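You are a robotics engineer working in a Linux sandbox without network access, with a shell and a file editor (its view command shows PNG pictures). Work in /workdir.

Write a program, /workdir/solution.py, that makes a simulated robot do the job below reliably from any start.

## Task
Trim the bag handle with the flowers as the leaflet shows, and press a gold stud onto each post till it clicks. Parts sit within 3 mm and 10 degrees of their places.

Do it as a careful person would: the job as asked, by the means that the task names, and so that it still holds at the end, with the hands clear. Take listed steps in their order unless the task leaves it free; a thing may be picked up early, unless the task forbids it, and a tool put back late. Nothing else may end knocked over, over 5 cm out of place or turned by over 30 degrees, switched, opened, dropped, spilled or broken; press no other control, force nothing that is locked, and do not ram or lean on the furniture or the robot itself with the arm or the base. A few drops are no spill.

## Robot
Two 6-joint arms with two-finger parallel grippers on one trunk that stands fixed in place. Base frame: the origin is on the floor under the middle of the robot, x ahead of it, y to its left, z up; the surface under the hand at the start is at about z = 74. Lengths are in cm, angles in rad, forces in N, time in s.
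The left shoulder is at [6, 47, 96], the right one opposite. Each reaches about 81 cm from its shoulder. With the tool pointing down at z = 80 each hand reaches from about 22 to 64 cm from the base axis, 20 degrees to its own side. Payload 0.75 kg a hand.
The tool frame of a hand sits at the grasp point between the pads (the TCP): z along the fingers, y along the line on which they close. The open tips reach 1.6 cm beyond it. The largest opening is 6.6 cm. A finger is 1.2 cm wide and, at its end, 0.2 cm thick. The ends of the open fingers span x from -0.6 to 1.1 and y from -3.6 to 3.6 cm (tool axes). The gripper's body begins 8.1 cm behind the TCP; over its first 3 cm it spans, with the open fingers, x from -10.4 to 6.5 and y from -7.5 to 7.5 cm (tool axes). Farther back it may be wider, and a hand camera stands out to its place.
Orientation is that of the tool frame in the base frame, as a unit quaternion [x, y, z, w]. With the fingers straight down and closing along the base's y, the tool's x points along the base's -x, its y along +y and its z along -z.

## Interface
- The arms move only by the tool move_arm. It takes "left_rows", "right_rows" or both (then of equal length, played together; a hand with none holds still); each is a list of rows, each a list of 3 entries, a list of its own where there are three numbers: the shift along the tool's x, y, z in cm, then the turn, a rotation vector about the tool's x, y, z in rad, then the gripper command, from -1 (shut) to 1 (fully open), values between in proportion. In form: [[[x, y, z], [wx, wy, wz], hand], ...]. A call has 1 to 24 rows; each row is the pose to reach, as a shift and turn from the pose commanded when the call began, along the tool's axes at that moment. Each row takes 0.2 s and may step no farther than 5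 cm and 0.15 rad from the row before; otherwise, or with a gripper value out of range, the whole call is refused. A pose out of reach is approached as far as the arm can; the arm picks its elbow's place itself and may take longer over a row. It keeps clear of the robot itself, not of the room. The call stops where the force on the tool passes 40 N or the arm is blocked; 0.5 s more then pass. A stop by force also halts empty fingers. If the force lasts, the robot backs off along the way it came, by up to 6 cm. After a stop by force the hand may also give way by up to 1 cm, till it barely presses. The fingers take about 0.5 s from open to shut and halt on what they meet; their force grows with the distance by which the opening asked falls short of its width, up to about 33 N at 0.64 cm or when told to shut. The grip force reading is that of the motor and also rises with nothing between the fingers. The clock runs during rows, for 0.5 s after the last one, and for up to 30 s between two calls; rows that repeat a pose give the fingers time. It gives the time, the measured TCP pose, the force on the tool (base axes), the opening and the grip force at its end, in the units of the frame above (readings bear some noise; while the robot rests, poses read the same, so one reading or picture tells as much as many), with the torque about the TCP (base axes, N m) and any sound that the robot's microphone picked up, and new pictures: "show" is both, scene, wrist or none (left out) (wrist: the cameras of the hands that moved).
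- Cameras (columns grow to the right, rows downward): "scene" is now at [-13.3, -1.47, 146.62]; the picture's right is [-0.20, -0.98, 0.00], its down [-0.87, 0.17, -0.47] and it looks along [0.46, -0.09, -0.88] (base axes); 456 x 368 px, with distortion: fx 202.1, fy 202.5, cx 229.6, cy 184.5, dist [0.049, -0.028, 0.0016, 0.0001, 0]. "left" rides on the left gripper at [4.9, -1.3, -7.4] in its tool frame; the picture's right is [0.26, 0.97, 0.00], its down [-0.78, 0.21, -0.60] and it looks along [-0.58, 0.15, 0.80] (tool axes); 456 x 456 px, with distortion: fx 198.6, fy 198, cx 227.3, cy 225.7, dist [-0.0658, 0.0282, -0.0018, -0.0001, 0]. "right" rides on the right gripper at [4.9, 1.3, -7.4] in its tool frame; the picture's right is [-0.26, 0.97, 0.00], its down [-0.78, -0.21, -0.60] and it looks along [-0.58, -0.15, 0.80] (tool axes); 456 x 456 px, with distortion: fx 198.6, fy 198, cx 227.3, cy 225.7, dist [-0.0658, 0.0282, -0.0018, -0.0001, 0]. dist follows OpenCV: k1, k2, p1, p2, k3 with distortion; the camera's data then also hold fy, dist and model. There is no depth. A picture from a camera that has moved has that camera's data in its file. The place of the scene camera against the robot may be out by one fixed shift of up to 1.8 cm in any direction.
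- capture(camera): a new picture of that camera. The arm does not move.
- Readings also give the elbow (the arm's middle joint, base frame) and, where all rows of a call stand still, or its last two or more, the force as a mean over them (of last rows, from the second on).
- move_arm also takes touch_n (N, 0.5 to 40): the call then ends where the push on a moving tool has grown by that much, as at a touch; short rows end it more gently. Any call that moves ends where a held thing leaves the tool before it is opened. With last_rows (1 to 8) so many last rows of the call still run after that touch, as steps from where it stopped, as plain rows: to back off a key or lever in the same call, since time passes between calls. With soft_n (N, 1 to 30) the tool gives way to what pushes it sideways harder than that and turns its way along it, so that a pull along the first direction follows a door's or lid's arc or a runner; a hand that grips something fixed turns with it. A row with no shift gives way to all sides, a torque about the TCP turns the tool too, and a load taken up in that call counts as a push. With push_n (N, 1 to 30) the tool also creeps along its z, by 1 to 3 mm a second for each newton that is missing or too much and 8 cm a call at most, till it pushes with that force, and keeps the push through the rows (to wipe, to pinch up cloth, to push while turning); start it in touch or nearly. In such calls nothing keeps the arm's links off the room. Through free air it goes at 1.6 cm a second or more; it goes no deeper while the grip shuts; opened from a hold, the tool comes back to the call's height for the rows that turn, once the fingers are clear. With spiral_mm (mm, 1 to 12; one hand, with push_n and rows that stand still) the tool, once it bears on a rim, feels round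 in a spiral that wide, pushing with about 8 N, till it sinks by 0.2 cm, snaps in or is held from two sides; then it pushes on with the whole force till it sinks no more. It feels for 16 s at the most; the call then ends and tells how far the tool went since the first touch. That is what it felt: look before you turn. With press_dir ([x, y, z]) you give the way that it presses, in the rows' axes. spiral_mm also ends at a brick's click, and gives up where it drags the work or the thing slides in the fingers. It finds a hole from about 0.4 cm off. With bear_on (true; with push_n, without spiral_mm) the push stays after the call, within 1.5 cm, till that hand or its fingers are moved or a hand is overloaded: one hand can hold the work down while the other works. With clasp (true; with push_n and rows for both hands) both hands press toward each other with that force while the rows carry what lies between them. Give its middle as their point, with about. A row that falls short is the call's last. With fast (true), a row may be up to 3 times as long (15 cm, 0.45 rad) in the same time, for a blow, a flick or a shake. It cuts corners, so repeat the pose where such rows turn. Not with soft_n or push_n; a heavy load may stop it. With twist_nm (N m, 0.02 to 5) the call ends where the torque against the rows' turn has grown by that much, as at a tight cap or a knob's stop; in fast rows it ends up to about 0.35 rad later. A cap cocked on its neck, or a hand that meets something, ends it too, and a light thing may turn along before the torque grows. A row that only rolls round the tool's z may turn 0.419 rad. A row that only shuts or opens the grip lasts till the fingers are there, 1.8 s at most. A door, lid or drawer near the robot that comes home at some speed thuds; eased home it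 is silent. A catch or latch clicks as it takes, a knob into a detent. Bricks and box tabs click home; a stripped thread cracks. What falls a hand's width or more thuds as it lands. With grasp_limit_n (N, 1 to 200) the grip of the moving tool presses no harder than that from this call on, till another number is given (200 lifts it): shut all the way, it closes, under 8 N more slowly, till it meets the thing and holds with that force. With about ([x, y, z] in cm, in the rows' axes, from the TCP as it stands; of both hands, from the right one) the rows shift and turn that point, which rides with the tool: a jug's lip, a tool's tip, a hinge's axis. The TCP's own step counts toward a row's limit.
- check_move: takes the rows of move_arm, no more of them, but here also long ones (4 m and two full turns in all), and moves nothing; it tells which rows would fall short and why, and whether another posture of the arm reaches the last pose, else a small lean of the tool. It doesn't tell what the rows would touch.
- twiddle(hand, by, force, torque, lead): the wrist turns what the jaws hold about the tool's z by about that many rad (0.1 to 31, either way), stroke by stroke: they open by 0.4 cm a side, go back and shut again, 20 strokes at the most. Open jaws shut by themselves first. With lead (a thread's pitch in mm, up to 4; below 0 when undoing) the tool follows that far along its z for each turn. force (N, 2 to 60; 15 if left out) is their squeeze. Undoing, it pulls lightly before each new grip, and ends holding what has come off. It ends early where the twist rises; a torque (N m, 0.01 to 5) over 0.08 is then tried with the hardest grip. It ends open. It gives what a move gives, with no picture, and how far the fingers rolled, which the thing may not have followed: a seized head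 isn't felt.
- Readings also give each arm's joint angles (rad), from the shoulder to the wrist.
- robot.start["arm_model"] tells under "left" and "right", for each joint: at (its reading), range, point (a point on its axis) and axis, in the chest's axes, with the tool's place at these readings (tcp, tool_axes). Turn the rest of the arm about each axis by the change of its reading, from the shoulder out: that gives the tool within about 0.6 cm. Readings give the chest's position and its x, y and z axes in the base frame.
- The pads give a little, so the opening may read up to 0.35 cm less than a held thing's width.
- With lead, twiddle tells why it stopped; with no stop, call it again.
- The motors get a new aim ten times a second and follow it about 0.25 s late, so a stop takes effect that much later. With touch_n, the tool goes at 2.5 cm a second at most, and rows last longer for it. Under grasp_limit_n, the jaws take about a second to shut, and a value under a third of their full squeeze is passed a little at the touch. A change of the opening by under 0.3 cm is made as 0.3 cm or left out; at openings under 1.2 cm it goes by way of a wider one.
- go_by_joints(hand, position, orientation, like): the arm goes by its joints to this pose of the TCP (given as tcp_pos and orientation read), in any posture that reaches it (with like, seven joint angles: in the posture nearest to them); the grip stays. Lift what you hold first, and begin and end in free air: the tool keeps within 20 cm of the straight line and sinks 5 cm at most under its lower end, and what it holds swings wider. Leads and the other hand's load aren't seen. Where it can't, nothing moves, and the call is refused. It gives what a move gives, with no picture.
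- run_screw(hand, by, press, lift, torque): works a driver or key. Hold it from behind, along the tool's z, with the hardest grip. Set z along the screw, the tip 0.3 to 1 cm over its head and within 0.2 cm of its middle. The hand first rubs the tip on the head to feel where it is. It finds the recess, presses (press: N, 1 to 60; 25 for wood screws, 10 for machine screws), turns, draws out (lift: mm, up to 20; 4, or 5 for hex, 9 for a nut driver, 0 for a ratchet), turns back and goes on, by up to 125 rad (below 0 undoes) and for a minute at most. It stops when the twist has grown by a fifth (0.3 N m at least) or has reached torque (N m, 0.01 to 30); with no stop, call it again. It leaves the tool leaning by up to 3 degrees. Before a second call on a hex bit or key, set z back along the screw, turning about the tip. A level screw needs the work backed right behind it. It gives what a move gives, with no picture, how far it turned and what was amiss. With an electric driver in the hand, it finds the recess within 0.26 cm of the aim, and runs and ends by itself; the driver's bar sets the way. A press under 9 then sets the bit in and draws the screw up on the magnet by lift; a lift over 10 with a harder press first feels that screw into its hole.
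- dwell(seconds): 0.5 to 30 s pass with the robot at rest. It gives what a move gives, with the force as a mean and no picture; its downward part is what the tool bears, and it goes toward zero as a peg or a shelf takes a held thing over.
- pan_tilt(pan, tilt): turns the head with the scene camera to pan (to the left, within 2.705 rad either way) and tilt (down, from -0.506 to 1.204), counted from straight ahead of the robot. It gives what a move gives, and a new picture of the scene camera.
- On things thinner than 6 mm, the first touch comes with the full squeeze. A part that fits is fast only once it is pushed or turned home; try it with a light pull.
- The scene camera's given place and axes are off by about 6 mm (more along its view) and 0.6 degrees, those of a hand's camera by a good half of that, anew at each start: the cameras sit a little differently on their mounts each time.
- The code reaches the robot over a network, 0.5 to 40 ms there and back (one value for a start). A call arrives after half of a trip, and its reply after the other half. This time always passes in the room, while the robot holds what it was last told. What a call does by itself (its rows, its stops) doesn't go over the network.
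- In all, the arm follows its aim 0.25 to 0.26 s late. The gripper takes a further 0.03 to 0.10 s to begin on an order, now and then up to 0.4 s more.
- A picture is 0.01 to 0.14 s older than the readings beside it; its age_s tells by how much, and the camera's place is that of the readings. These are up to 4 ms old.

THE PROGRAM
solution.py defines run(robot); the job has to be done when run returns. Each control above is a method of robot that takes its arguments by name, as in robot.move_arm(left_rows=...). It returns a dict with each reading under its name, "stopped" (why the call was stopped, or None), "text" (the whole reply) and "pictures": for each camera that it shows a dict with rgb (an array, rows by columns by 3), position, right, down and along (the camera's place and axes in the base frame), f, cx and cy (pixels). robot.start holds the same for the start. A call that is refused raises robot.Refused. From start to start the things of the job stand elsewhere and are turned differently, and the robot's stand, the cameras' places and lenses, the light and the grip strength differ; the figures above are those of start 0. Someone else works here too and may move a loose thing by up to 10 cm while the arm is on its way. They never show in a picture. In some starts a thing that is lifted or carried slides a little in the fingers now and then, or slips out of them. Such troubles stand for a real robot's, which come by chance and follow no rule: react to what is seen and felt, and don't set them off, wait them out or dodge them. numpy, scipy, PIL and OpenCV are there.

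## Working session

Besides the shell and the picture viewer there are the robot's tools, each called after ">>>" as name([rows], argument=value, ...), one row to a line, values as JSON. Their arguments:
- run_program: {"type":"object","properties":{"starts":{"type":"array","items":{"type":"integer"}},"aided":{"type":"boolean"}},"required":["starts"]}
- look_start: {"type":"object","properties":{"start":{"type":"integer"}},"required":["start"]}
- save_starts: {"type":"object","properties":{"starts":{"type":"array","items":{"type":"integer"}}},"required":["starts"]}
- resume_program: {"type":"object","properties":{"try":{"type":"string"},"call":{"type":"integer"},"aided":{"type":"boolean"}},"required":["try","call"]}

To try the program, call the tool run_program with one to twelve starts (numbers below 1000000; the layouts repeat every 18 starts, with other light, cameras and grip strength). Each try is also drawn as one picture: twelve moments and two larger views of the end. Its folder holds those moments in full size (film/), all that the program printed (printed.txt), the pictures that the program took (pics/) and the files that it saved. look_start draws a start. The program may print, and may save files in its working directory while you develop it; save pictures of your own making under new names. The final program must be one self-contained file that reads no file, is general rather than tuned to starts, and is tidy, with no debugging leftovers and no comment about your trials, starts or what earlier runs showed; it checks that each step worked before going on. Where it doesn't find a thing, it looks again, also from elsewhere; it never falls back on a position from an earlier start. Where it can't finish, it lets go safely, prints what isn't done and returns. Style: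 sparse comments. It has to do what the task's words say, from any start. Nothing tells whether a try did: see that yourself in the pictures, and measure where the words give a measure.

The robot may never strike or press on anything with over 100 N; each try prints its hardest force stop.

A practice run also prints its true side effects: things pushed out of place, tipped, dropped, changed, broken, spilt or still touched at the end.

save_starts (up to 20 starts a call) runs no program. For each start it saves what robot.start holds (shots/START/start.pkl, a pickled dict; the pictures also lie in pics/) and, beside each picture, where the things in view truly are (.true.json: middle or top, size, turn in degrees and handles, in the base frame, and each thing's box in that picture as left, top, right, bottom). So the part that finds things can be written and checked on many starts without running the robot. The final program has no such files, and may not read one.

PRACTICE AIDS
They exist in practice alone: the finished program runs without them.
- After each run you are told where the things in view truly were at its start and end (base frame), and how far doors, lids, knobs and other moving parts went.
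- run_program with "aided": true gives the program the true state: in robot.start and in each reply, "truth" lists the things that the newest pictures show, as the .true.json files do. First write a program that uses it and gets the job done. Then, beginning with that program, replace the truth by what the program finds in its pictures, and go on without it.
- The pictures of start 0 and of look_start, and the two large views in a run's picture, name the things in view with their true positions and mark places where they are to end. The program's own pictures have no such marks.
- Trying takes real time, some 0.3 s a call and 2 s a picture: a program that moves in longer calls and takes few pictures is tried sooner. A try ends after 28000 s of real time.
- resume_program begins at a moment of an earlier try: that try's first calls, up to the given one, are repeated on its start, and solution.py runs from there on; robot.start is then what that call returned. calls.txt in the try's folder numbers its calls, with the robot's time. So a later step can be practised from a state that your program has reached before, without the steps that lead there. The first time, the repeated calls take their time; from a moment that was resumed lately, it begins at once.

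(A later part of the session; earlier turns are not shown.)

```bash
cd /workdir && ls && cat mk.sh && wc -l src/*.py dev/*.py && cat src/a_geom.py src/b_view.py
```

```text
__pycache__
base.py
cal1.py
cal2.py
cal3.py
cal4.py
cam.py
col.py
dev
fing.pkl
fing.py
fing2.py
fing3.py
kin.py
lay.pkl
lib.py
mk.sh
mont.py
pics
pics.py
replay.py
runs
shots
solution.py
src
start0
t1.py
t2.py
t_fing.py
t_fing2.py
t_fr.py
t_fr2.py
t_lay.py
t_lay2.py
t_rect.py
up.py
v
#!/bin/bash
cd /workdir; cat src/*.py "$@" > solution.py; python3 -m py_compile solution.py
   63 src/a_geom.py
  125 src/b_view.py
  207 src/c_model.py
  144 src/d_arm.py
  117 src/e_find.py
   74 dev/exp1.py
   24 dev/exp2.py
   90 dev/exp3.py
   17 dev/exp4.py
   41 dev/hooks.py
  902 total
"""Trims the flower bag handle: five large flowers, five small flowers, five studs."""
import cv2
import numpy as np
from scipy.spatial.transform import Rotation

UP = np.array([0.0, 0.0, 1.0])


# ---------------------------------------------------------------- geometry

def rot(vector):
    return Rotation.from_rotvec(vector).as_matrix()


def rotvec(matrix):
    return Rotation.from_matrix(matrix).as_rotvec()


def frame(position=(0, 0, 0), axes=None):
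    pose = np.eye(4)
    pose[:3, 3] = position
    if axes is not None:
        pose[:3, :3] = Rotation.from_matrix(axes).as_matrix()
    return pose


def level(position, yaw):
    return frame(position, rot(yaw * UP))


def inv(pose):
    back = np.eye(4)
    back[:3, :3] = pose[:3, :3].T
    back[:3, 3] = -pose[:3, :3].T @ pose[:3, 3]
    return back


def apply(pose, points):
    return np.asarray(points, float) @ pose[:3, :3].T + pose[:3, 3]


def twist(six):
    return frame(six[:3], rot(six[3:]))


def untwist(pose):
    return np.r_[pose[:3, 3], rotvec(pose[:3, :3])]


def yaw_of(pose):
    return np.arctan2(pose[1, 0] - pose[0, 1], pose[0, 0] + pose[1, 1])


def wrap(angle, period=2 * np.pi):
    return (angle + period / 2) % period - period / 2


def norm(vector):
    return np.linalg.norm(vector, axis=-1)


def ramp(x, zero, one):
    return np.clip((x - zero) / (one - zero), 0, 1)


# ---------------------------------------------------------------- pictures

def table_colour(rgb):
    log = np.log(rgb + 4.0)
    red, blue = log[..., 0] - log[..., 1], log[..., 2] - log[..., 1]
    green = (red < -0.08) & (red > -0.5) & (blue < 0.04) & (blue > -0.35) & (rgb[..., 1] > 70)
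    green &= rgb[..., 1] >= np.percentile(rgb[green, 1], 40)
    return np.median(rgb[green], axis=0)


class View:
    """A picture with its lens, its pose as read and colours balanced on the table top."""

    def __init__(self, picture, table):
        self.rgb = picture['rgb'].astype(np.float32)
        self.size = np.array(self.rgb.shape[1::-1])
        self.pose = frame(picture['position'], np.array([picture[k] for k in ('right', 'down', 'along')]).T)
        self.focal = np.array([picture['f'], picture.get('fy', picture['f'])], float)
        self.middle = np.array([picture['cx'], picture['cy']], float)
        self.dist = np.array(picture.get('dist', np.zeros(5)), float)
        self.white = np.log(table + 4.0) + (0.18, 0.0, 0.07)

    def project(self, points):
        xy = np.clip(points[..., :2] / np.maximum(points[..., 2:], 0.2), -2.5, 2.5)
        x, y = xy[..., 0], xy[..., 1]
        k1, k2, p1, p2, k3 = self.dist
        r2 = x * x + y * y
        gain = 1 + np.minimum(r2, 3) * (k1 + np.minimum(r2, 3) * (k2 + np.minimum(r2, 3) * k3))
        bent = np.stack([x * gain + 2 * p1 * x * y + p2 * (r2 + 2 * x * x),
                         y * gain + 2 * p2 * x * y + p1 * (r2 + 2 * y * y)], -1)
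        return bent * self.focal + self.middle

    def rays(self, pixels):
        pixels = np.asarray(pixels, float)
        rays = np.ones(pixels.shape[:-1] + (3,))
        rays[..., :2] = (pixels - self.middle) / self.focal
        for _ in range(8):
            rays[..., :2] += (pixels - self.project(rays)) / self.focal
        return rays

    def inside(self, pixels, margin=2):
        return np.all((pixels >= margin) & (pixels <= self.size - 1 - margin), axis=-1)

    def sample(self, pixels):
        grid = pixels.reshape(-1, pixels.shape[-2], 2).astype(np.float32)
        if not grid.size:
            return np.zeros(pixels.shape[:-1] + (3,), np.float32)
        return cv2.remap(self.rgb, grid, None, cv2.INTER_LINEAR).reshape(pixels.shape[:-1] + (3,))

    def tones(self, rgb):
        log = np.log(rgb + 4.0) - self.white
        return log[..., 0] - log[..., 1], log[..., 2] - log[..., 1], log[..., 1], log.max(-1)

    def like(self, colour, rgb):
        """How much each colour sample looks like the named material, from 0 to 1."""
        red, blue, green, light = self.tones(rgb)
        lit = ramp(light, -1.5, -1.1)
        if colour == 'black':
            return ramp(light, -0.8, -1.2)
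        if colour == 'pink':
            return lit * ramp(red, 0.15, 0.3) * ramp(blue - 0.2 * red, -0.05, 0.05) * ramp(red - blue, 0.0, 0.1)
        if colour == 'purple':
            return lit * ramp(red, 0.03, 0.15) * ramp(blue, 0.2, 0.35) * ramp(blue - red, 0.0, 0.1)
        if colour == 'blue':
            return lit * ramp(red, 0.0, -0.12) * ramp(blue, 0.1, 0.22)
        if colour == 'red':
            return lit * ramp(red, 0.45, 0.8) * ramp(blue + 0.3 * red, -0.1, 0.1) * ramp(blue - 0.22 * red, 0.05, -0.05)
        if colour == 'yellow':
            return lit * ramp(blue, -0.35, -0.6) * ramp(red + 0.33 * blue, 0.08, -0.03) * ramp(green, -0.9, -0.6)
        if colour == 'white':
            return ramp(light, -1.1, -0.7) * ramp(abs(red), 0.13, 0.06) * ramp(abs(blue), 0.14, 0.07)
        if colour == 'table':
            return lit * ramp(red, -0.04, -0.12) * ramp(abs(blue + 0.08), 0.25, 0.15)
        if colour == 'wood':
            return lit * ramp(red, 0.0, 0.15) * ramp(blue, -0.2, -0.4)
        if colour == 'leather':
            return lit * ramp(red, 0.45, 0.6) * ramp(blue + 0.2 * red, 0.0, -0.15)
        if colour == 'brass':
            return lit * ramp(red, 0.62, 0.45) * ramp(blue, -0.3, -0.5)
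        if colour == 'gold':
            return ramp(light, -1.8, -1.4) * ramp(red - 0.7 * blue, 0.02, 0.22) * ramp(red, 0.6, 0.45)
        raise ValueError(colour)

    def edges(self, pixels, normals, reach, inner, outer=None):
        """Looks along each normal for the step out of a material; gives its offset and a weight."""
        step, wing = 0.5, 5
        count = int(reach / step) + wing + 3
        offsets = step * np.arange(-count, count + 1)
        places = pixels[:, None] + offsets[:, None] * normals[:, None]
        rgb = self.sample(places)
        share = self.like(inner, rgb) - (self.like(outer, rgb) if outer else 0)
        total = np.cumsum(share, axis=1)
        at = np.arange(wing + 3, len(offsets) - wing - 3)
        drop = (total[:, at - 1] - total[:, at - wing - 1] - total[:, at + wing] + total[:, at]) / wing
        drop /= 2 if outer else 1
        rows = np.arange(len(pixels))
        best = np.argmax(drop * (1 - 0.3 * (offsets[at] / reach) ** 2), axis=1)
        weight = ramp(drop[rows, best], 0.3, 0.7)
        best = at[best]
        near = best[:, None] + np.arange(-3, 4)
        slope = norm(rgb[rows[:, None], near + 1] - rgb[rows[:, None], near - 1])
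        best = near[rows, np.argmax(slope * np.array([0.7, 0.85, 1, 1, 1, 0.85, 0.7]), axis=1)]
        strip = rgb[rows[:, None], best[:, None] + np.arange(-4, 5)]
        before, after = strip[:, :2].mean(1), strip[:, -2:].mean(1)
        contrast = norm(before - after)
        mix = np.einsum('nkc,nc->nk', strip - after[:, None], before - after) / (contrast[:, None] ** 2 + 1e-6)
        found = offsets[best] + step * (np.clip(mix[:, 1:-1], -0.2, 1.2).sum(1) - 3.5)
        weight *= ramp(contrast, 6, 25) * self.inside(pixels + found[:, None] * normals, 4)
        if inner != 'black':
            weight *= 1 - ramp(self.tones(after)[3], -1.1, -1.5)
        return found, weight


def outline(view, pose, parts, directions=24):
    """Points and outward picture normals on the silhouette of a body made of convex parts."""
    angles = 2 * np.pi * np.arange(directions) / directions
    normals = np.stack([np.cos(angles), np.sin(angles)], 1)
    reach = view.project(apply(pose, parts)) @ normals.T
    points = np.take_along_axis(parts, reach.argmax(1)[..., None], 1).reshape(-1, 3)
    normals = np.tile(normals, (len(parts), 1))
    probe = (view.project(apply(pose, points)) + 1.5 * normals) @ normals[:directions].T
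    free = ~np.all(probe[:, None] < reach.max(1)[None], axis=2).any(1)
    return points[free], normals[free]
```

```bash
cd /workdir && cat src/c_model.py src/d_arm.py
```

```text
# ---------------------------------------------------------------- shapes

def ring(radius, height, count=24):
    turn = np.linspace(0, 2 * np.pi, count, endpoint=False)
    return np.stack([radius * np.cos(turn), radius * np.sin(turn), 0 * turn + height], 1)


def flower_shape(petals, middle, length, width, egg, slope, height, thick, cup, hub):
    x, y, _ = ring(1, 0, 32).T
    rim = np.stack([length * x, width * y * (1 + egg * x), cup * y * y], 1)
    petal = np.vstack([rim + thick / 2 * UP, rim - thick / 2 * UP]) @ rot([0, -slope, 0]).T + (middle, 0, height)
    parts = [petal @ rot(2 * np.pi * k / petals * UP).T for k in range(petals)]
    return np.array(parts + [np.vstack([ring(hub, 0, 32), ring(hub, 0.25, 32)])])


# Things have their origin in the middle of their foot; a flower's x runs along a petal.
PETALS = {'large': 6, 'small': 5}
SHAPES = {
    'large': flower_shape(6, 1.667, 0.85, 0.927, 0.18, 0.298, 0.40, 0.153, 0.0, 0.95),
    'small': flower_shape(5, 1.26, 0.512, 0.565, 0.15, 0.438, 0.32, 0.125, 0.0, 0.95),
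    'stud': np.vstack([ring(0.75, 0)] + [ring(0.75 * np.cos(a), 0.95 + 0.45 * np.sin(a))
                                         for a in np.linspace(0, 1.5, 7)])[None],
}

# The handle's origin is the foot of the middle post; its x runs from the ring to the red tab.
POST_PITCH, POST_HEIGHT = 5.6, 1.4
STITCH_ROW, STITCH_PITCH, STITCH_MIDDLE, STITCH_HALF = 1.40, 0.5, 0.0, 28
JIG_END, JIG_SIDE, JIG_TOP, JIG_FOOT = 20.45, 3.77, -0.51, -1.32


# Outlines of the open fingertips in the tool frame, with y toward the camera's side.
OPEN, TIP_X, TIP_Z = 6.6, (-0.06, 0.96), 1.6
FINGERS = np.array([[(1.80, 4.70, -2.11), (0.96, 3.3, 1.6), (-0.06, 3.3, 1.6), (-0.55, 3.39, -0.58)],
                    [(1.71, -4.17, -1.51), (0.96, -3.3, 1.6), (-0.06, -3.3, 1.6), (-0.55, -3.34, -0.52)]])


def post_pose(index):
    return frame(((index - 2) * POST_PITCH, 0, 0))


# ---------------------------------------------------------------- fitting shapes to a picture

NUDGE = 1e-4
NUDGES = [twist(NUDGE * e) for e in np.eye(6)]


class Piece:
    """Something that is seen as part of a fit, with some play about its expected pose."""

    def __init__(self, measure, guess=None, play=(1e-4,) * 6):
        self.measure = measure
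        self.pose = self.guess = np.eye(4) if guess is None else guess
        self.play = np.array(play, float)
        self.hits = self.share = 0


class Fit:
    """The pose of a group of pieces, from distances along picture normals."""

    def __init__(self, view, guess, sigma, pieces, reaches):
        self.view, self.pieces = view, pieces
        self.pose = self.guess = inv(view.pose) @ guess
        self.prior = 1 / np.concatenate([sigma] + [p.play for p in pieces]) ** 2
        for reach in reaches:
            self.refine(reach)
        self.place = view.pose @ self.pose

    def pixels(self, pose, points):
        return self.view.project(apply(pose, points))

    def refine(self, reach):
        data, slopes = [], []
        for k, piece in enumerate(self.pieces):
            whole = self.pose @ piece.pose
            points, normals, found, weight = piece.measure(self.view, whole, reach)
            start = self.pixels(whole, points)
            moved = [self.pose @ n @ piece.pose for n in NUDGES] + [whole @ n for n in NUDGES]
            block = np.stack([np.sum((self.pixels(m, points) - start) * normals, 1) / NUDGE for m in moved], 1)
            slope = np.zeros((len(points), len(self.prior)))
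            slope[:, :6], slope[:, 6 * k + 6:6 * k + 12] = block[:, :6], block[:, 6:]
            slopes.append(slope)
            data.append((points, normals, np.sum(start * normals, 1) + found, weight * self.view.inside(start)))
        slopes, weights = np.vstack(slopes), np.concatenate([d[3] for d in data])
        spread = max(reach / 2.5, 0.6)
        for _ in range(4):
            misses = [target - np.sum(self.pixels(self.pose @ p.pose, points) * normals, 1)
                      for p, (points, normals, target, _) in zip(self.pieces, data)]
            miss = np.concatenate(misses)
            trust = weights / (1 + (miss / spread) ** 2) ** 2 / max(spread, 1.0) ** 2
            away = np.concatenate([untwist(inv(b.guess) @ b.pose) for b in [self] + self.pieces])
            info = slopes.T @ (slopes * trust[:, None]) + np.diag(self.prior)
            step = np.linalg.solve(info, slopes.T @ (trust * miss) - self.prior * away).reshape(-1, 6)
            for body, six in zip([self] + self.pieces, step):
                body.pose = body.pose @ twist(six)
        self.sigma = np.sqrt(np.diag(np.linalg.inv(info))[:6])
        for piece, left, d in zip(self.pieces, misses, data):
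            piece.hits = int(np.sum((d[3] > 0.25) & (abs(left) < 1.0)))
            piece.share = piece.hits / max(len(left), 1)


def silhouette(parts, inner, outer=None, directions=24):
    def measure(view, pose, reach):
        points, normals = outline(view, pose, parts, directions)
        return (points, normals) + view.edges(view.project(apply(pose, points)), normals, reach, inner, outer)
    return measure


def crosswise(view, pose, points, along):
    """Unit picture normals of lines that run through the points."""
    tangent = view.project(apply(pose, points + 0.01 * along)) - view.project(apply(pose, points))
    return np.stack([tangent[:, 1], -tangent[:, 0]], 1) / (norm(tangent)[:, None] + 1e-9)


def jig_edges(view, pose, reach):
    eye = inv(pose)[:3, 3]
    corners = np.array([(-1, -1, 0), (1, -1, 0), (1, 1, 0), (-1, 1, 0)]) * (JIG_END, JIG_SIDE, 0)
    points, normals = [], []
    for a, b in zip(corners, np.roll(corners, -1, 0)):
        along = (b - a) / norm(b - a)
        out = np.cross(along, UP)
        line = a + np.arange(0.5, norm(b - a), 0.7)[:, None] * along
        line += UP * (JIG_FOOT if (eye - a) @ out > 0 else JIG_TOP)
        normal = crosswise(view, pose, line, along)
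        inward = view.project(apply(pose, line * (0.99, 0.95, 1) + 0.1 * UP * (line[0, 2] < JIG_TOP))) - view.project(apply(pose, line))
        points.append(line)
        normals.append(normal * -np.sign(np.sum(inward * normal, 1))[:, None])
    points, normals = np.vstack(points), np.vstack(normals)
    found, weight = view.edges(view.project(apply(pose, points)), normals, reach, 'wood', 'table')
    return points, normals, found, 0.3 * weight * (apply(pose, points)[:, 2] > 1)


def stitches(view, pose, reach):
    """The two rows of white stitches: their offset across the strap and, close to the fit, along it."""
    x_axis, y_axis = np.eye(3)[:2]
    centres = np.array([(STITCH_MIDDLE + k * STITCH_PITCH, side * STITCH_ROW, 0)
                        for side in (-1, 1) for k in range(-STITCH_HALF, STITCH_HALF + 1)])
    centres = centres[(apply(pose, centres)[:, 2] > 1) & view.inside(view.project(apply(pose, centres)), 8)]
    start = view.project(apply(pose, centres))
    across, along = crosswise(view, pose, centres, x_axis), crosswise(view, pose, centres, y_axis)
    inward = view.project(apply(pose, centres * (1, 0.9, 1))) - start
    scale = np.sum(inward * across, 1) / (0.1 * STITCH_ROW)
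    across, scale = across * np.sign(scale)[:, None], abs(scale) + 1e-6
    inward = inward / (0.1 * STITCH_ROW * scale[:, None])
    period = (view.project(apply(pose, centres + 0.01 * x_axis)) - start) * (STITCH_PITCH / 0.01)

    wing = np.clip(np.round(0.2 * scale / 0.5), 4, 10).astype(int)
    count = int(2 * min(reach, 8))
    offsets = 0.5 * np.arange(-count - 14, count + 15)
    phase = np.arange(-8, 8) / 8 + 1 / 16
    taper = np.cos(np.pi * phase / 2) ** 2
    rgb = view.sample((start[:, None, None] + offsets[:, None, None] * inward[:, None, None]
                       + phase[:, None] * period[:, None, None]).reshape(len(centres), len(offsets) * 16, 2))
    rgb = rgb.reshape(len(centres), len(offsets), 16, 3)
    pale = rgb[..., 2] + 0.5 * rgb[..., 1]
    profile = pale @ taper / taper.sum()
    leather = view.like('leather', rgb) @ taper / taper.sum()
    rows, at = np.arange(len(centres))[:, None], np.arange(14, len(offsets) - 14)
    inner, outer = at + wing[:, None], at - wing[:, None]
    ridge = (profile[:, at] - np.maximum(profile[rows, inner], profile[rows, outer])) / (profile[rows, inner] + 20)
    ridge *= ramp(leather[rows, inner + 2], 0.6, 0.9)
    best = at[np.argmax(ridge, axis=1)][:, None]
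    weight = ramp(ridge.max(1, initial=0), 0.1, 0.4)
    near = best + np.arange(-3, 4)
    mass = np.maximum(profile[rows, near] - np.maximum(profile[rows, near[:, :1]], profile[rows, near[:, -1:]]), 0) + 1e-6
    shift = np.sum(mass * offsets[near], 1) / mass.sum(1)

    line = pale[rows, near[:, 2:5]].mean(1)
    wave = (line - (line @ taper / taper.sum())[:, None]) @ (taper * np.exp(2j * np.pi * phase)) / taper.sum()
    slide = np.angle(wave) / (2 * np.pi) * np.sum(period * along, 1)
    crisp = ramp(abs(wave) / (line.mean(1) + 20), 0.04, 0.12) * ramp(norm(period), 3, 5) * (reach < 3)
    return (np.vstack([centres, centres]), np.vstack([across, along]), np.r_[shift, slide],
            2 * np.r_[weight, weight * crisp])


def finger_edges(view, pose, reach):
    points, normals = [], []
    for corners in FINGERS * (1, np.sign(inv(pose)[1, 3]), 1):
        middle = view.project(apply(pose, corners.mean(0)))
        for a, b in zip(corners, corners[1:]):
            along = (b - a) / norm(b - a)
            line = a + np.arange(0.2, norm(b - a) - 0.15, 0.15)[:, None] * along
            normal = crosswise(view, pose, line, along)
            points.append(line)
            normals.append(normal * np.sign((view.project(apply(pose, line)) - middle) @ normal[0])[:, None])
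    points, normals = np.vstack(points), np.vstack(normals)
    return (points, normals) + view.edges(view.project(apply(pose, points)), normals, reach, 'black')


def bare_post(view, pose, reach):
    """Where along the strap a post stands, from its yellow against the leather."""
    x_axis = np.eye(3)[0]
    points = np.array([0.45, 0.6, 0.75, 0.9, 1.05])[:, None] * UP
    start = view.project(apply(pose, points))
    sideways = view.project(apply(pose, points + 0.01 * x_axis)) - start
    normals = crosswise(view, pose, points, UP)
    scale = np.sum(sideways * normals, 1) / 0.01
    offsets = 0.05 * np.arange(-46, 47)
    rgb = view.sample(view.project(apply(pose, points[:, None] + offsets[:, None] * x_axis)))
    shine = cv2.blur(view.like('brass', rgb).astype(np.float32), (7, 1))
    leather = cv2.blur(view.like('leather', rgb).astype(np.float32), (7, 1))
    score = shine[:, 12:-12] * np.minimum(leather[:, :-24], leather[:, 24:])
    score *= abs(offsets[12:-12] * scale[:, None]) < reach + 4
    near = abs(np.arange(score.shape[1]) - score.argmax(1)[:, None]) <= 6
    shift = (score * near) @ offsets[12:-12] / (np.sum(score * near, 1) + 1e-6)
    return points, normals, shift * scale, ramp(score.max(1), 0.15, 0.5) * (1 if reach > 2 else 0.2)


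# ---------------------------------------------------------------- arms

JOINTS = [0, 1, 3, 4, 5, 6]
TOOL_DOWN = frame(axes=np.diag([-1.0, 1.0, -1.0]))


def leaning(tilt):
    """A tool that points down, leans toward +x by the tilt and closes along y."""
    return frame(axes=rot([0, -tilt, 0])) @ TOOL_DOWN


def raised(pose, height):
    return frame(height * UP) @ pose


def blend(start, goal, share):
    spin = rotvec(start[:3, :3].T @ goal[:3, :3])
    return frame(start[:3, 3] + share * (goal - start)[:3, 3], start[:3, :3] @ rot(share * spin))


def between(start, goal, shift=2.5, turn=0.09):
    step = untwist(inv(start) @ goal)
    count = int(max(norm(step[:3]) / shift, norm(step[3:]) / turn)) + 1
    return [blend(start, goal, k / count) for k in range(1, count + 1)]


class Arm:
    def __init__(self, robot, side):
        self.robot, self.side = robot, side
        model = robot.start['arm_model'][side]
        chest = frame(robot.start['chest position'], np.array(robot.start['chest axes']).T)
        self.home = np.array(model['at'])[JOINTS]
        self.limits = np.array(model['range'])[JOINTS].T
        self.points = apply(chest, np.array(model['point'])[JOINTS])
        self.axes = np.array(model['axis'])[JOINTS] @ chest[:3, :3].T
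        self.axes /= norm(self.axes)[:, None]
        self.tool = chest @ frame(model['tcp'], np.array(model['tool_axes']).T)
        self.shoulder = self.points[1]
        self.grip, self.trim = 1.0, np.zeros(6)
        self.note(robot.start)
        self.lead = np.mean(self.slack(self.pose), axis=0)
        picture = robot.start['pictures'][side]
        self.table = table_colour(picture['rgb'].astype(float))
        self.mount = np.eye(4)
        view = self.view()
        fingers = Piece(finger_edges)
        fit = Fit(view, self.pose, [0.35, 0.3, 0.45] + [0.005] * 3, [fingers], [24, 16, 10, 6, 4, 3, 2, 2])
        self.mount = inv(view.pose) @ self.pose @ inv(fit.pose)

    def forward(self, angles):
        moved, points, axes = np.eye(4), [], []
        for point, axis, turn in zip(self.points, self.axes, rot(self.axes * (angles - self.home)[:, None])):
            points.append(apply(moved, point))
            axes.append(moved[:3, :3] @ axis)
            step = np.eye(4)
            step[:3, :3], step[:3, 3] = turn, point - turn @ point
            moved = moved @ step
        pose = moved @ self.tool
        return pose, np.hstack([np.cross(axes, pose[:3, 3] - points), 20 * np.array(axes)]).T

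    def solve(self, goal, angles):
        """Joint angles for a pose, or None where there are none."""
        for _ in range(30):
            pose, slopes = self.forward(angles)
            miss = np.r_[goal[:3, 3] - pose[:3, 3], 20 * rotvec(goal[:3, :3] @ pose[:3, :3].T)]
            if norm(miss) < 1e-3:
                return angles
            step = np.linalg.solve(slopes.T @ slopes + 0.01 * np.eye(6), slopes.T @ miss)
            angles = angles + step * min(1, 0.4 / abs(step).max())
        return None

    def note(self, reply):
        self.reply = reply
        self.pose = frame(reply[self.side + '_tcp_pos'], Rotation.from_quat(reply[self.side + '_orientation']).as_matrix())
        self.opening = reply[self.side + '_opening']
        read = np.array(reply[self.side + '_joint angles'])[JOINTS]
        exact = self.solve(self.pose, read)
        self.angles = read if exact is None else exact

    def view(self):
        picture = (self.reply.get('pictures') or {}).get(self.side)
        if picture is None:
            picture = self.robot.capture(camera=self.side)['pictures'][self.side]
        view = View(picture, self.table)
        view.pose = view.pose @ self.mount
        return view

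    def send(self, commands, grip=None, **options):
        """Plays commanded joint angles as rows."""
        self.grip = self.grip if grip is None else grip
        origin = inv(self.forward(self.angles + self.lead)[0])
        rows = [untwist(origin @ self.forward(command)[0]).tolist() for command in commands]
        rows = [[row[:3], row[3:], float(self.grip)] for row in rows]
        self.note(self.robot.move_arm(**{self.side + '_rows': rows}, **options))
        self.lead = np.zeros(6) if self.reply['stopped'] else commands[-1] - self.angles
        return self.reply

    def slack(self, pose):
        """The least and the most by which the commands lead the joints, from weight and friction."""
        lever = norm((pose[:3, 3] - self.shoulder)[:2])
        sag = np.array([0, 8 - 0.52 * lever, -6.5, 0, 0, 0]) / 1000 + self.trim
        stick = np.array([2.7, 0.28 * lever - 3, 5, 2.5, 3, 1]) / 1000
        return sag - stick, sag + stick

    def move(self, *goals, grip=None, shift=2.5, free=True, **options):
        """Goes along straight lines through the goals, easing out and leading each joint by its slack."""
        poses = [self.pose]
        for goal in goals:
            poses += between(poses[-1], goal, shift)
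        poses[-1:] = [blend(poses[-2], poses[-1], share) for share in (0.55, 0.85, 0.97, 1.0)]
        angles, lead, commands = self.angles, self.lead, []
        for pose in poses[1:]:
            after = self.solve(pose, angles)
            if after is None:
                raise Trouble('a pose is out of reach')
            lead = np.clip(lead + np.clip(10 * (after - angles), -0.025, 0.025), *self.slack(pose))
            angles = after
            commands.append(angles + lead)
        while commands:
            now, commands = commands[:24], commands[24:]
            self.send(now, grip, **({**options, 'show': 'none'} if commands else options))
            if self.reply['stopped']:
                return self.reply
        if free:
            self.trim = np.clip(self.trim + 0.4 * (angles - self.angles), -0.02, 0.02)
        return self.reply

    def resync(self):
        """Makes the commanded pose a known one again."""
        command = self.angles + np.mean(self.slack(self.pose), axis=0)
        goal = self.forward(command)[0]
        self.note(self.robot.go_by_joints(hand=self.side, position=goal[:3, 3].tolist(),
                                          orientation=Rotation.from_matrix(goal[:3, :3]).as_quat().tolist(),
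                                          like=np.insert(command, 2, 0).tolist()))
        self.lead, self.trim = command - self.angles, np.zeros(6)

    def fingers(self, opening, **options):
        return self.send([self.angles + self.lead] * 3, 2 * opening / OPEN - 1, **options)


class Trouble(Exception):
    pass
```

```bash
cd /workdir && cat src/e_find.py dev/hooks.py dev/exp4.py lib.py replay.py pics.py
```

```text
# ---------------------------------------------------------------- finding things

TABLE, PEG, STRAP = 74.0, 75.4, 75.35
SEAT = {'large': 0.0, 'small': 0.3, 'stud': 0.8}
RADIUS = {'large': 2.5, 'small': 1.75, 'stud': 0.75}
CELL = 0.2
GRID = np.stack(np.meshgrid(np.arange(15, 85, CELL), np.arange(-55, 65, CELL), [0.0], indexing='ij'), -1)[:, :, 0]


def on_plane(view, pixels, height):
    rays = view.rays(pixels) @ view.pose[:3, :3].T
    return view.pose[:3, 3] + rays * ((height - view.pose[2, 3]) / np.minimum(rays[..., 2], -1e-3))[..., None]


def seen_at(view, points):
    return view.project(apply(inv(view.pose), points))


def from_above(view, height):
    """The picture laid onto a level plane; black where it doesn't show that plane."""
    points = apply(inv(view.pose), GRID + height * UP)
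    return view.sample(view.project(points)) * (points[..., 2:] > 0.45 * norm(points)[..., None])


def disc(outer, inner=-1.0):
    span = CELL * np.arange(-int(outer / CELL), int(outer / CELL) + 1)
    radius = np.hypot(span, span[:, None])
    mask = (radius <= outer) & (radius > inner)
    return (mask / mask.sum()).astype(np.float32)


def around(values, kernel):
    return cv2.filter2D(values.astype(np.float32), -1, kernel)


def peaks(score, least, apart):
    score, found = score.copy(), []
    while score.max() > least and len(found) < 12:
        at = np.unravel_index(score.argmax(), score.shape)
        found.append((float(score[at]), GRID[at]))
        score[norm(GRID - GRID[at]) < apart] = 0
    return found


def find_handle(view):
    """The handle's pose from the long brown jig and the red tab at one end of it."""
    rgb = from_above(view, STRAP - 0.5)
    red, blue, _, light = view.tones(rgb)
    brown = cv2.morphologyEx(((red > 0.22) & (red - blue > 0.6) & (light > -1.6)).astype(np.uint8), cv2.MORPH_CLOSE, np.ones((7, 7)))
    count, labels = cv2.connectedComponents(cv2.morphologyEx(brown, cv2.MORPH_OPEN, np.ones((23, 23))))
    for k in range(1, count):
        corners = cv2.boxPoints(cv2.minAreaRect(GRID[labels == k][:, :2].astype(np.float32)))
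        width, length = sorted(np.diff(corners[:3], axis=0), key=norm)
        if abs(norm(length) - 2 * JIG_END) < 4 and abs(norm(width) - 2 * JIG_SIDE) < 4:
            poses = [level(np.r_[corners.mean(0), STRAP], np.arctan2(*way[::-1])) for way in (length, -length)]
            tab = np.linspace((15.5, 0, 0), (18, 0, 0), 10)
            return max(poses, key=lambda pose: view.tones(view.sample(seen_at(view, apply(pose, tab))))[0].mean())
    return None


def find_back(view, handle):
    """For each column of the grid, the x at which the free table ends behind the jig."""
    taken = view.like('table', from_above(view, TABLE)) < 0.3
    jig = apply(inv(handle), GRID)
    taken &= (GRID[..., 0] > handle[0, 3]) & ((abs(jig[..., 0]) > JIG_END + 1.5) | (abs(jig[..., 1]) > JIG_SIDE + 0.8))
    taken = cv2.morphologyEx(taken.astype(np.uint8), cv2.MORPH_OPEN, np.ones((25, 15)))
    return np.where(taken.any(0), GRID[taken.argmax(0), 0, 0], GRID[-1, 0, 0])


def find_flowers(view, kind, colour):
    """Scores and places of patches of the colour that are as large as the flower."""
    like = view.like(colour, from_above(view, PEG + 0.45))
    radius = RADIUS[kind]
    score = around(like, disc(0.8 * radius)) - around(like, disc(radius + 1.0, radius + 0.3))
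    outer = around(like, disc(0.85 * radius, 0.7 * radius)) if kind == 'large' else 1
    return [(s, p + PEG * UP) for s, p in peaks(np.minimum(score, outer), 0.3, 3)]


def find_studs(view, handle):
    """Scores and places of small golden spots on the table."""
    rgb = from_above(view, TABLE + 0.7)
    red, blue, _, light = view.tones(rgb)
    jig = apply(inv(handle), GRID)
    gold = ramp(red - blue, 0.0, 0.55) * ramp(blue, -0.1, -0.3) * ramp(red, 0.6, 0.4) * ramp(light, -1.8, -1.3)
    gold *= (abs(jig[..., 0]) > JIG_END) | (abs(jig[..., 1]) > JIG_SIDE)
    table = around(view.like('table', rgb), disc(1.9, 1.2))
    score = (around(gold, disc(0.6)) - around(gold, disc(1.9, 1.2))) * ramp(table, 0.3, 0.6)
    return [(s, p + TABLE * UP) for s, p in peaks(score, 0.15, 2)]


def petal_turn(view, kind, colour, pose):
    """The turn about its own axis at which a flower at this pose has a petal."""
    rims = np.array([ring(share * RADIUS[kind], 0.65 * share, 120) for share in (0.7, 0.8, 0.9, 1.0)])
    like = view.like(colour, view.sample(seen_at(view, apply(pose, rims)))).sum(0)
    return np.angle(like @ np.exp(2j * np.pi * PETALS[kind] * np.arange(120) / 120)) / PETALS[kind]


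def fit_part(view, kind, colour, guess, sigma, reaches=(8, 6, 4, 3, 2, 2), spin=0.0):
    piece = Piece(silhouette(SHAPES[kind], colour, directions=48 if kind == 'stud' else 24), level((0, 0, 0), spin))
    fit = Fit(view, guess, sigma, [piece], reaches)
    fit.share = piece.share
    return fit


def fit_handle(view, guess, index, stacks, sigma, reaches):
    """Fits jig, stitches, posts and the flowers on them; the guess and the result are the foot of one post."""
    back = inv(post_pose(index))
    pieces = [Piece(jig_edges, back, (0.1, 0.1, 0.02, 0.002, 0.001, 0.004)), Piece(stitches, back)]
    for k, stack in enumerate(stacks):
        if not stack:
            pieces.append(Piece(bare_post, back @ post_pose(k)))
        for kind, colour in stack[:2]:
            pieces.append(Piece(silhouette(SHAPES[kind], colour), raised(back @ post_pose(k), SEAT[kind]),
                                (0.04, 0.04, 0.04, 0.03, 0.03, 0.08)))
    return Fit(view, guess, sigma, pieces, reaches)


# DEV
import pickle as _pickle
np.set_printoptions(precision=2, suppress=True, linewidth=170)
LOG = []
FITS = []


class Spy:
    def __init__(self, robot):
        self._r = robot
        self.start, self.Refused = robot.start, robot.Refused
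        self.truth = robot.start.get('truth')

    def __getattr__(self, name):
        def call(**kw):
            r = getattr(self._r, name)(**kw)
            LOG.append((name, kw, r))
            if r.get('truth'):
                self.truth = r['truth']
            return r
        return call


def things(robot, name):
    t = robot.truth
    t = t['things'] if isinstance(t, dict) else t
    return [x for x in t if x['name'] == name]


def nearest(robot, name, p):
    t = things(robot, name)
    if not t:
        return None
    x = min(t, key=lambda x: norm(np.array(x['centre'][:2]) - p[:2]))
    return x['foot_top_z'], x['centre'][:2], x['yaw'], x['tilt']


def dump(robot):
    _pickle.dump((robot.start, LOG), open('log.pkl', 'wb'))


def run(robot):
    robot = Spy(robot)
    arms = Arm(robot, 'left'), Arm(robot, 'right')
    for a, s in zip(arms, (1, -1)):
        a.move(frame((30, 38 * s, 104)) @ TOOL_DOWN)
    r = robot.pan_tilt(pan=0.0, tilt=0.93)
    table = table_colour(r['pictures']['scene']['rgb'].astype(float))
    handle = find_handle(View(r['pictures']['scene'], table))
    if handle is None:
        handle = level((54, 2, 75), -np.pi / 2)
    for a, s in zip(arms, (1, -1)):
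        for x, y, h, t in [(handle[0, 3], handle[1, 3] + 11 * s, -.5, .5), (40, 22 * s, 0, .1), (34, 0, -.5, .2)]:
            a.move(level((x, y, 75), h * s) @ leaning(t) @ frame((-1, 0, -20)), show='wrist')
        a.move(frame((30, 38 * s, 104)) @ TOOL_DOWN)
    dump(robot)
import glob, pickle, json
for _f in sorted(glob.glob('/workdir/src/*.py')): exec(compile(open(_f).read(),_f,'exec'))
from mont import mont
np.set_printoptions(precision=3,suppress=True,linewidth=170)
def draw(view,pts,s=5,pad=14,cols=None):
    pts=[np.atleast_2d(p) for p in pts]; a=np.vstack(pts); a=a[view.inside(a)]
    lo=np.maximum(a.min(0)-pad,0).astype(int); hi=np.minimum(a.max(0)+pad,view.size-1).astype(int)
    im=cv2.resize(np.clip(view.rgb[lo[1]:hi[1],lo[0]:hi[0],::-1]*1.2,0,255).astype(np.uint8),None,fx=s,fy=s,interpolation=cv2.INTER_CUBIC)
    for P,c in zip(pts,cols or [(0,255,0),(0,0,255),(255,255,0),(255,0,255)]):
        for p in P: cv2.circle(im,tuple(((p-lo+.5)*s*16-8).astype(int)),20,c,-1,cv2.LINE_AA,4)
    return im[::-1,::-1].copy()
from lib import *
class Fake:
    def __init__(s,st): s.start=st
def load(run):
    st,L=pickle.load(open(glob.glob(f'runs/{run}*/log.pkl')[0],'rb'))
    A={k:Arm(Fake(st),k) for k in ('left','right')}
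    def view(i,side=None):
        r=L[i-1][2]; side=side or [k for k in r['pictures'] if k!='scene'][0]
        a=A[side]
        j=i
        while side+'_tcp_pos' not in L[j-1][2]: j-=1
        a.note(L[j-1][2]); a.reply=r
        return a,a.view()
    return st,L,view
def truth(r,name,p):
    t=[x for x in r.get('truth') or [] if x['name']==name]
    return min(t,key=lambda x:norm(np.array(x['centre'][:2])-p[:2])) if t else None
def overlay(fit,s=3):
    good=[];bad=[]
    for p in fit.pieces:
        pts,n,fo,w=p.measure(fit.view,fit.pose@p.pose,2); px=fit.pixels(fit.pose@p.pose,pts)
        ok=(w>.1)&(abs(fo)<1); good.append(px[ok]); bad.append(px[~ok])
    return draw(fit.view,[np.vstack(good),np.vstack(bad)],s=s)
DEG=np.array([1,1,1,57.3,57.3,57.3])
import sys
from lib import *
run=sys.argv[1]; st,L=pickle.load(open(glob.glob(f'runs/{run}*/log.pkl')[0],'rb'))
idx=[i for a in sys.argv[2].split(',') for i in (range(int(a.split('-')[0]),int(a.split('-')[1])+1) if '-' in a else [int(a)])]
ims=[];lab=[]
for i in idx:
    if i>len(L): continue
    for k,p in (L[i-1][2].get('pictures') or {}).items():
        im=p['rgb'][...,::-1]
        if k!='scene':
            im=im[::-1,::-1]
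            if len(sys.argv)>3 and sys.argv[3]=='z': im=cv2.resize(im[190:400,110:350],None,fx=1.9,fy=1.9,interpolation=cv2.INTER_CUBIC)
        ims.append(im.copy()); lab.append(i)
mont(ims,'v/a.png',4 if len(ims)>6 else 3,1,False,None,lab)
```

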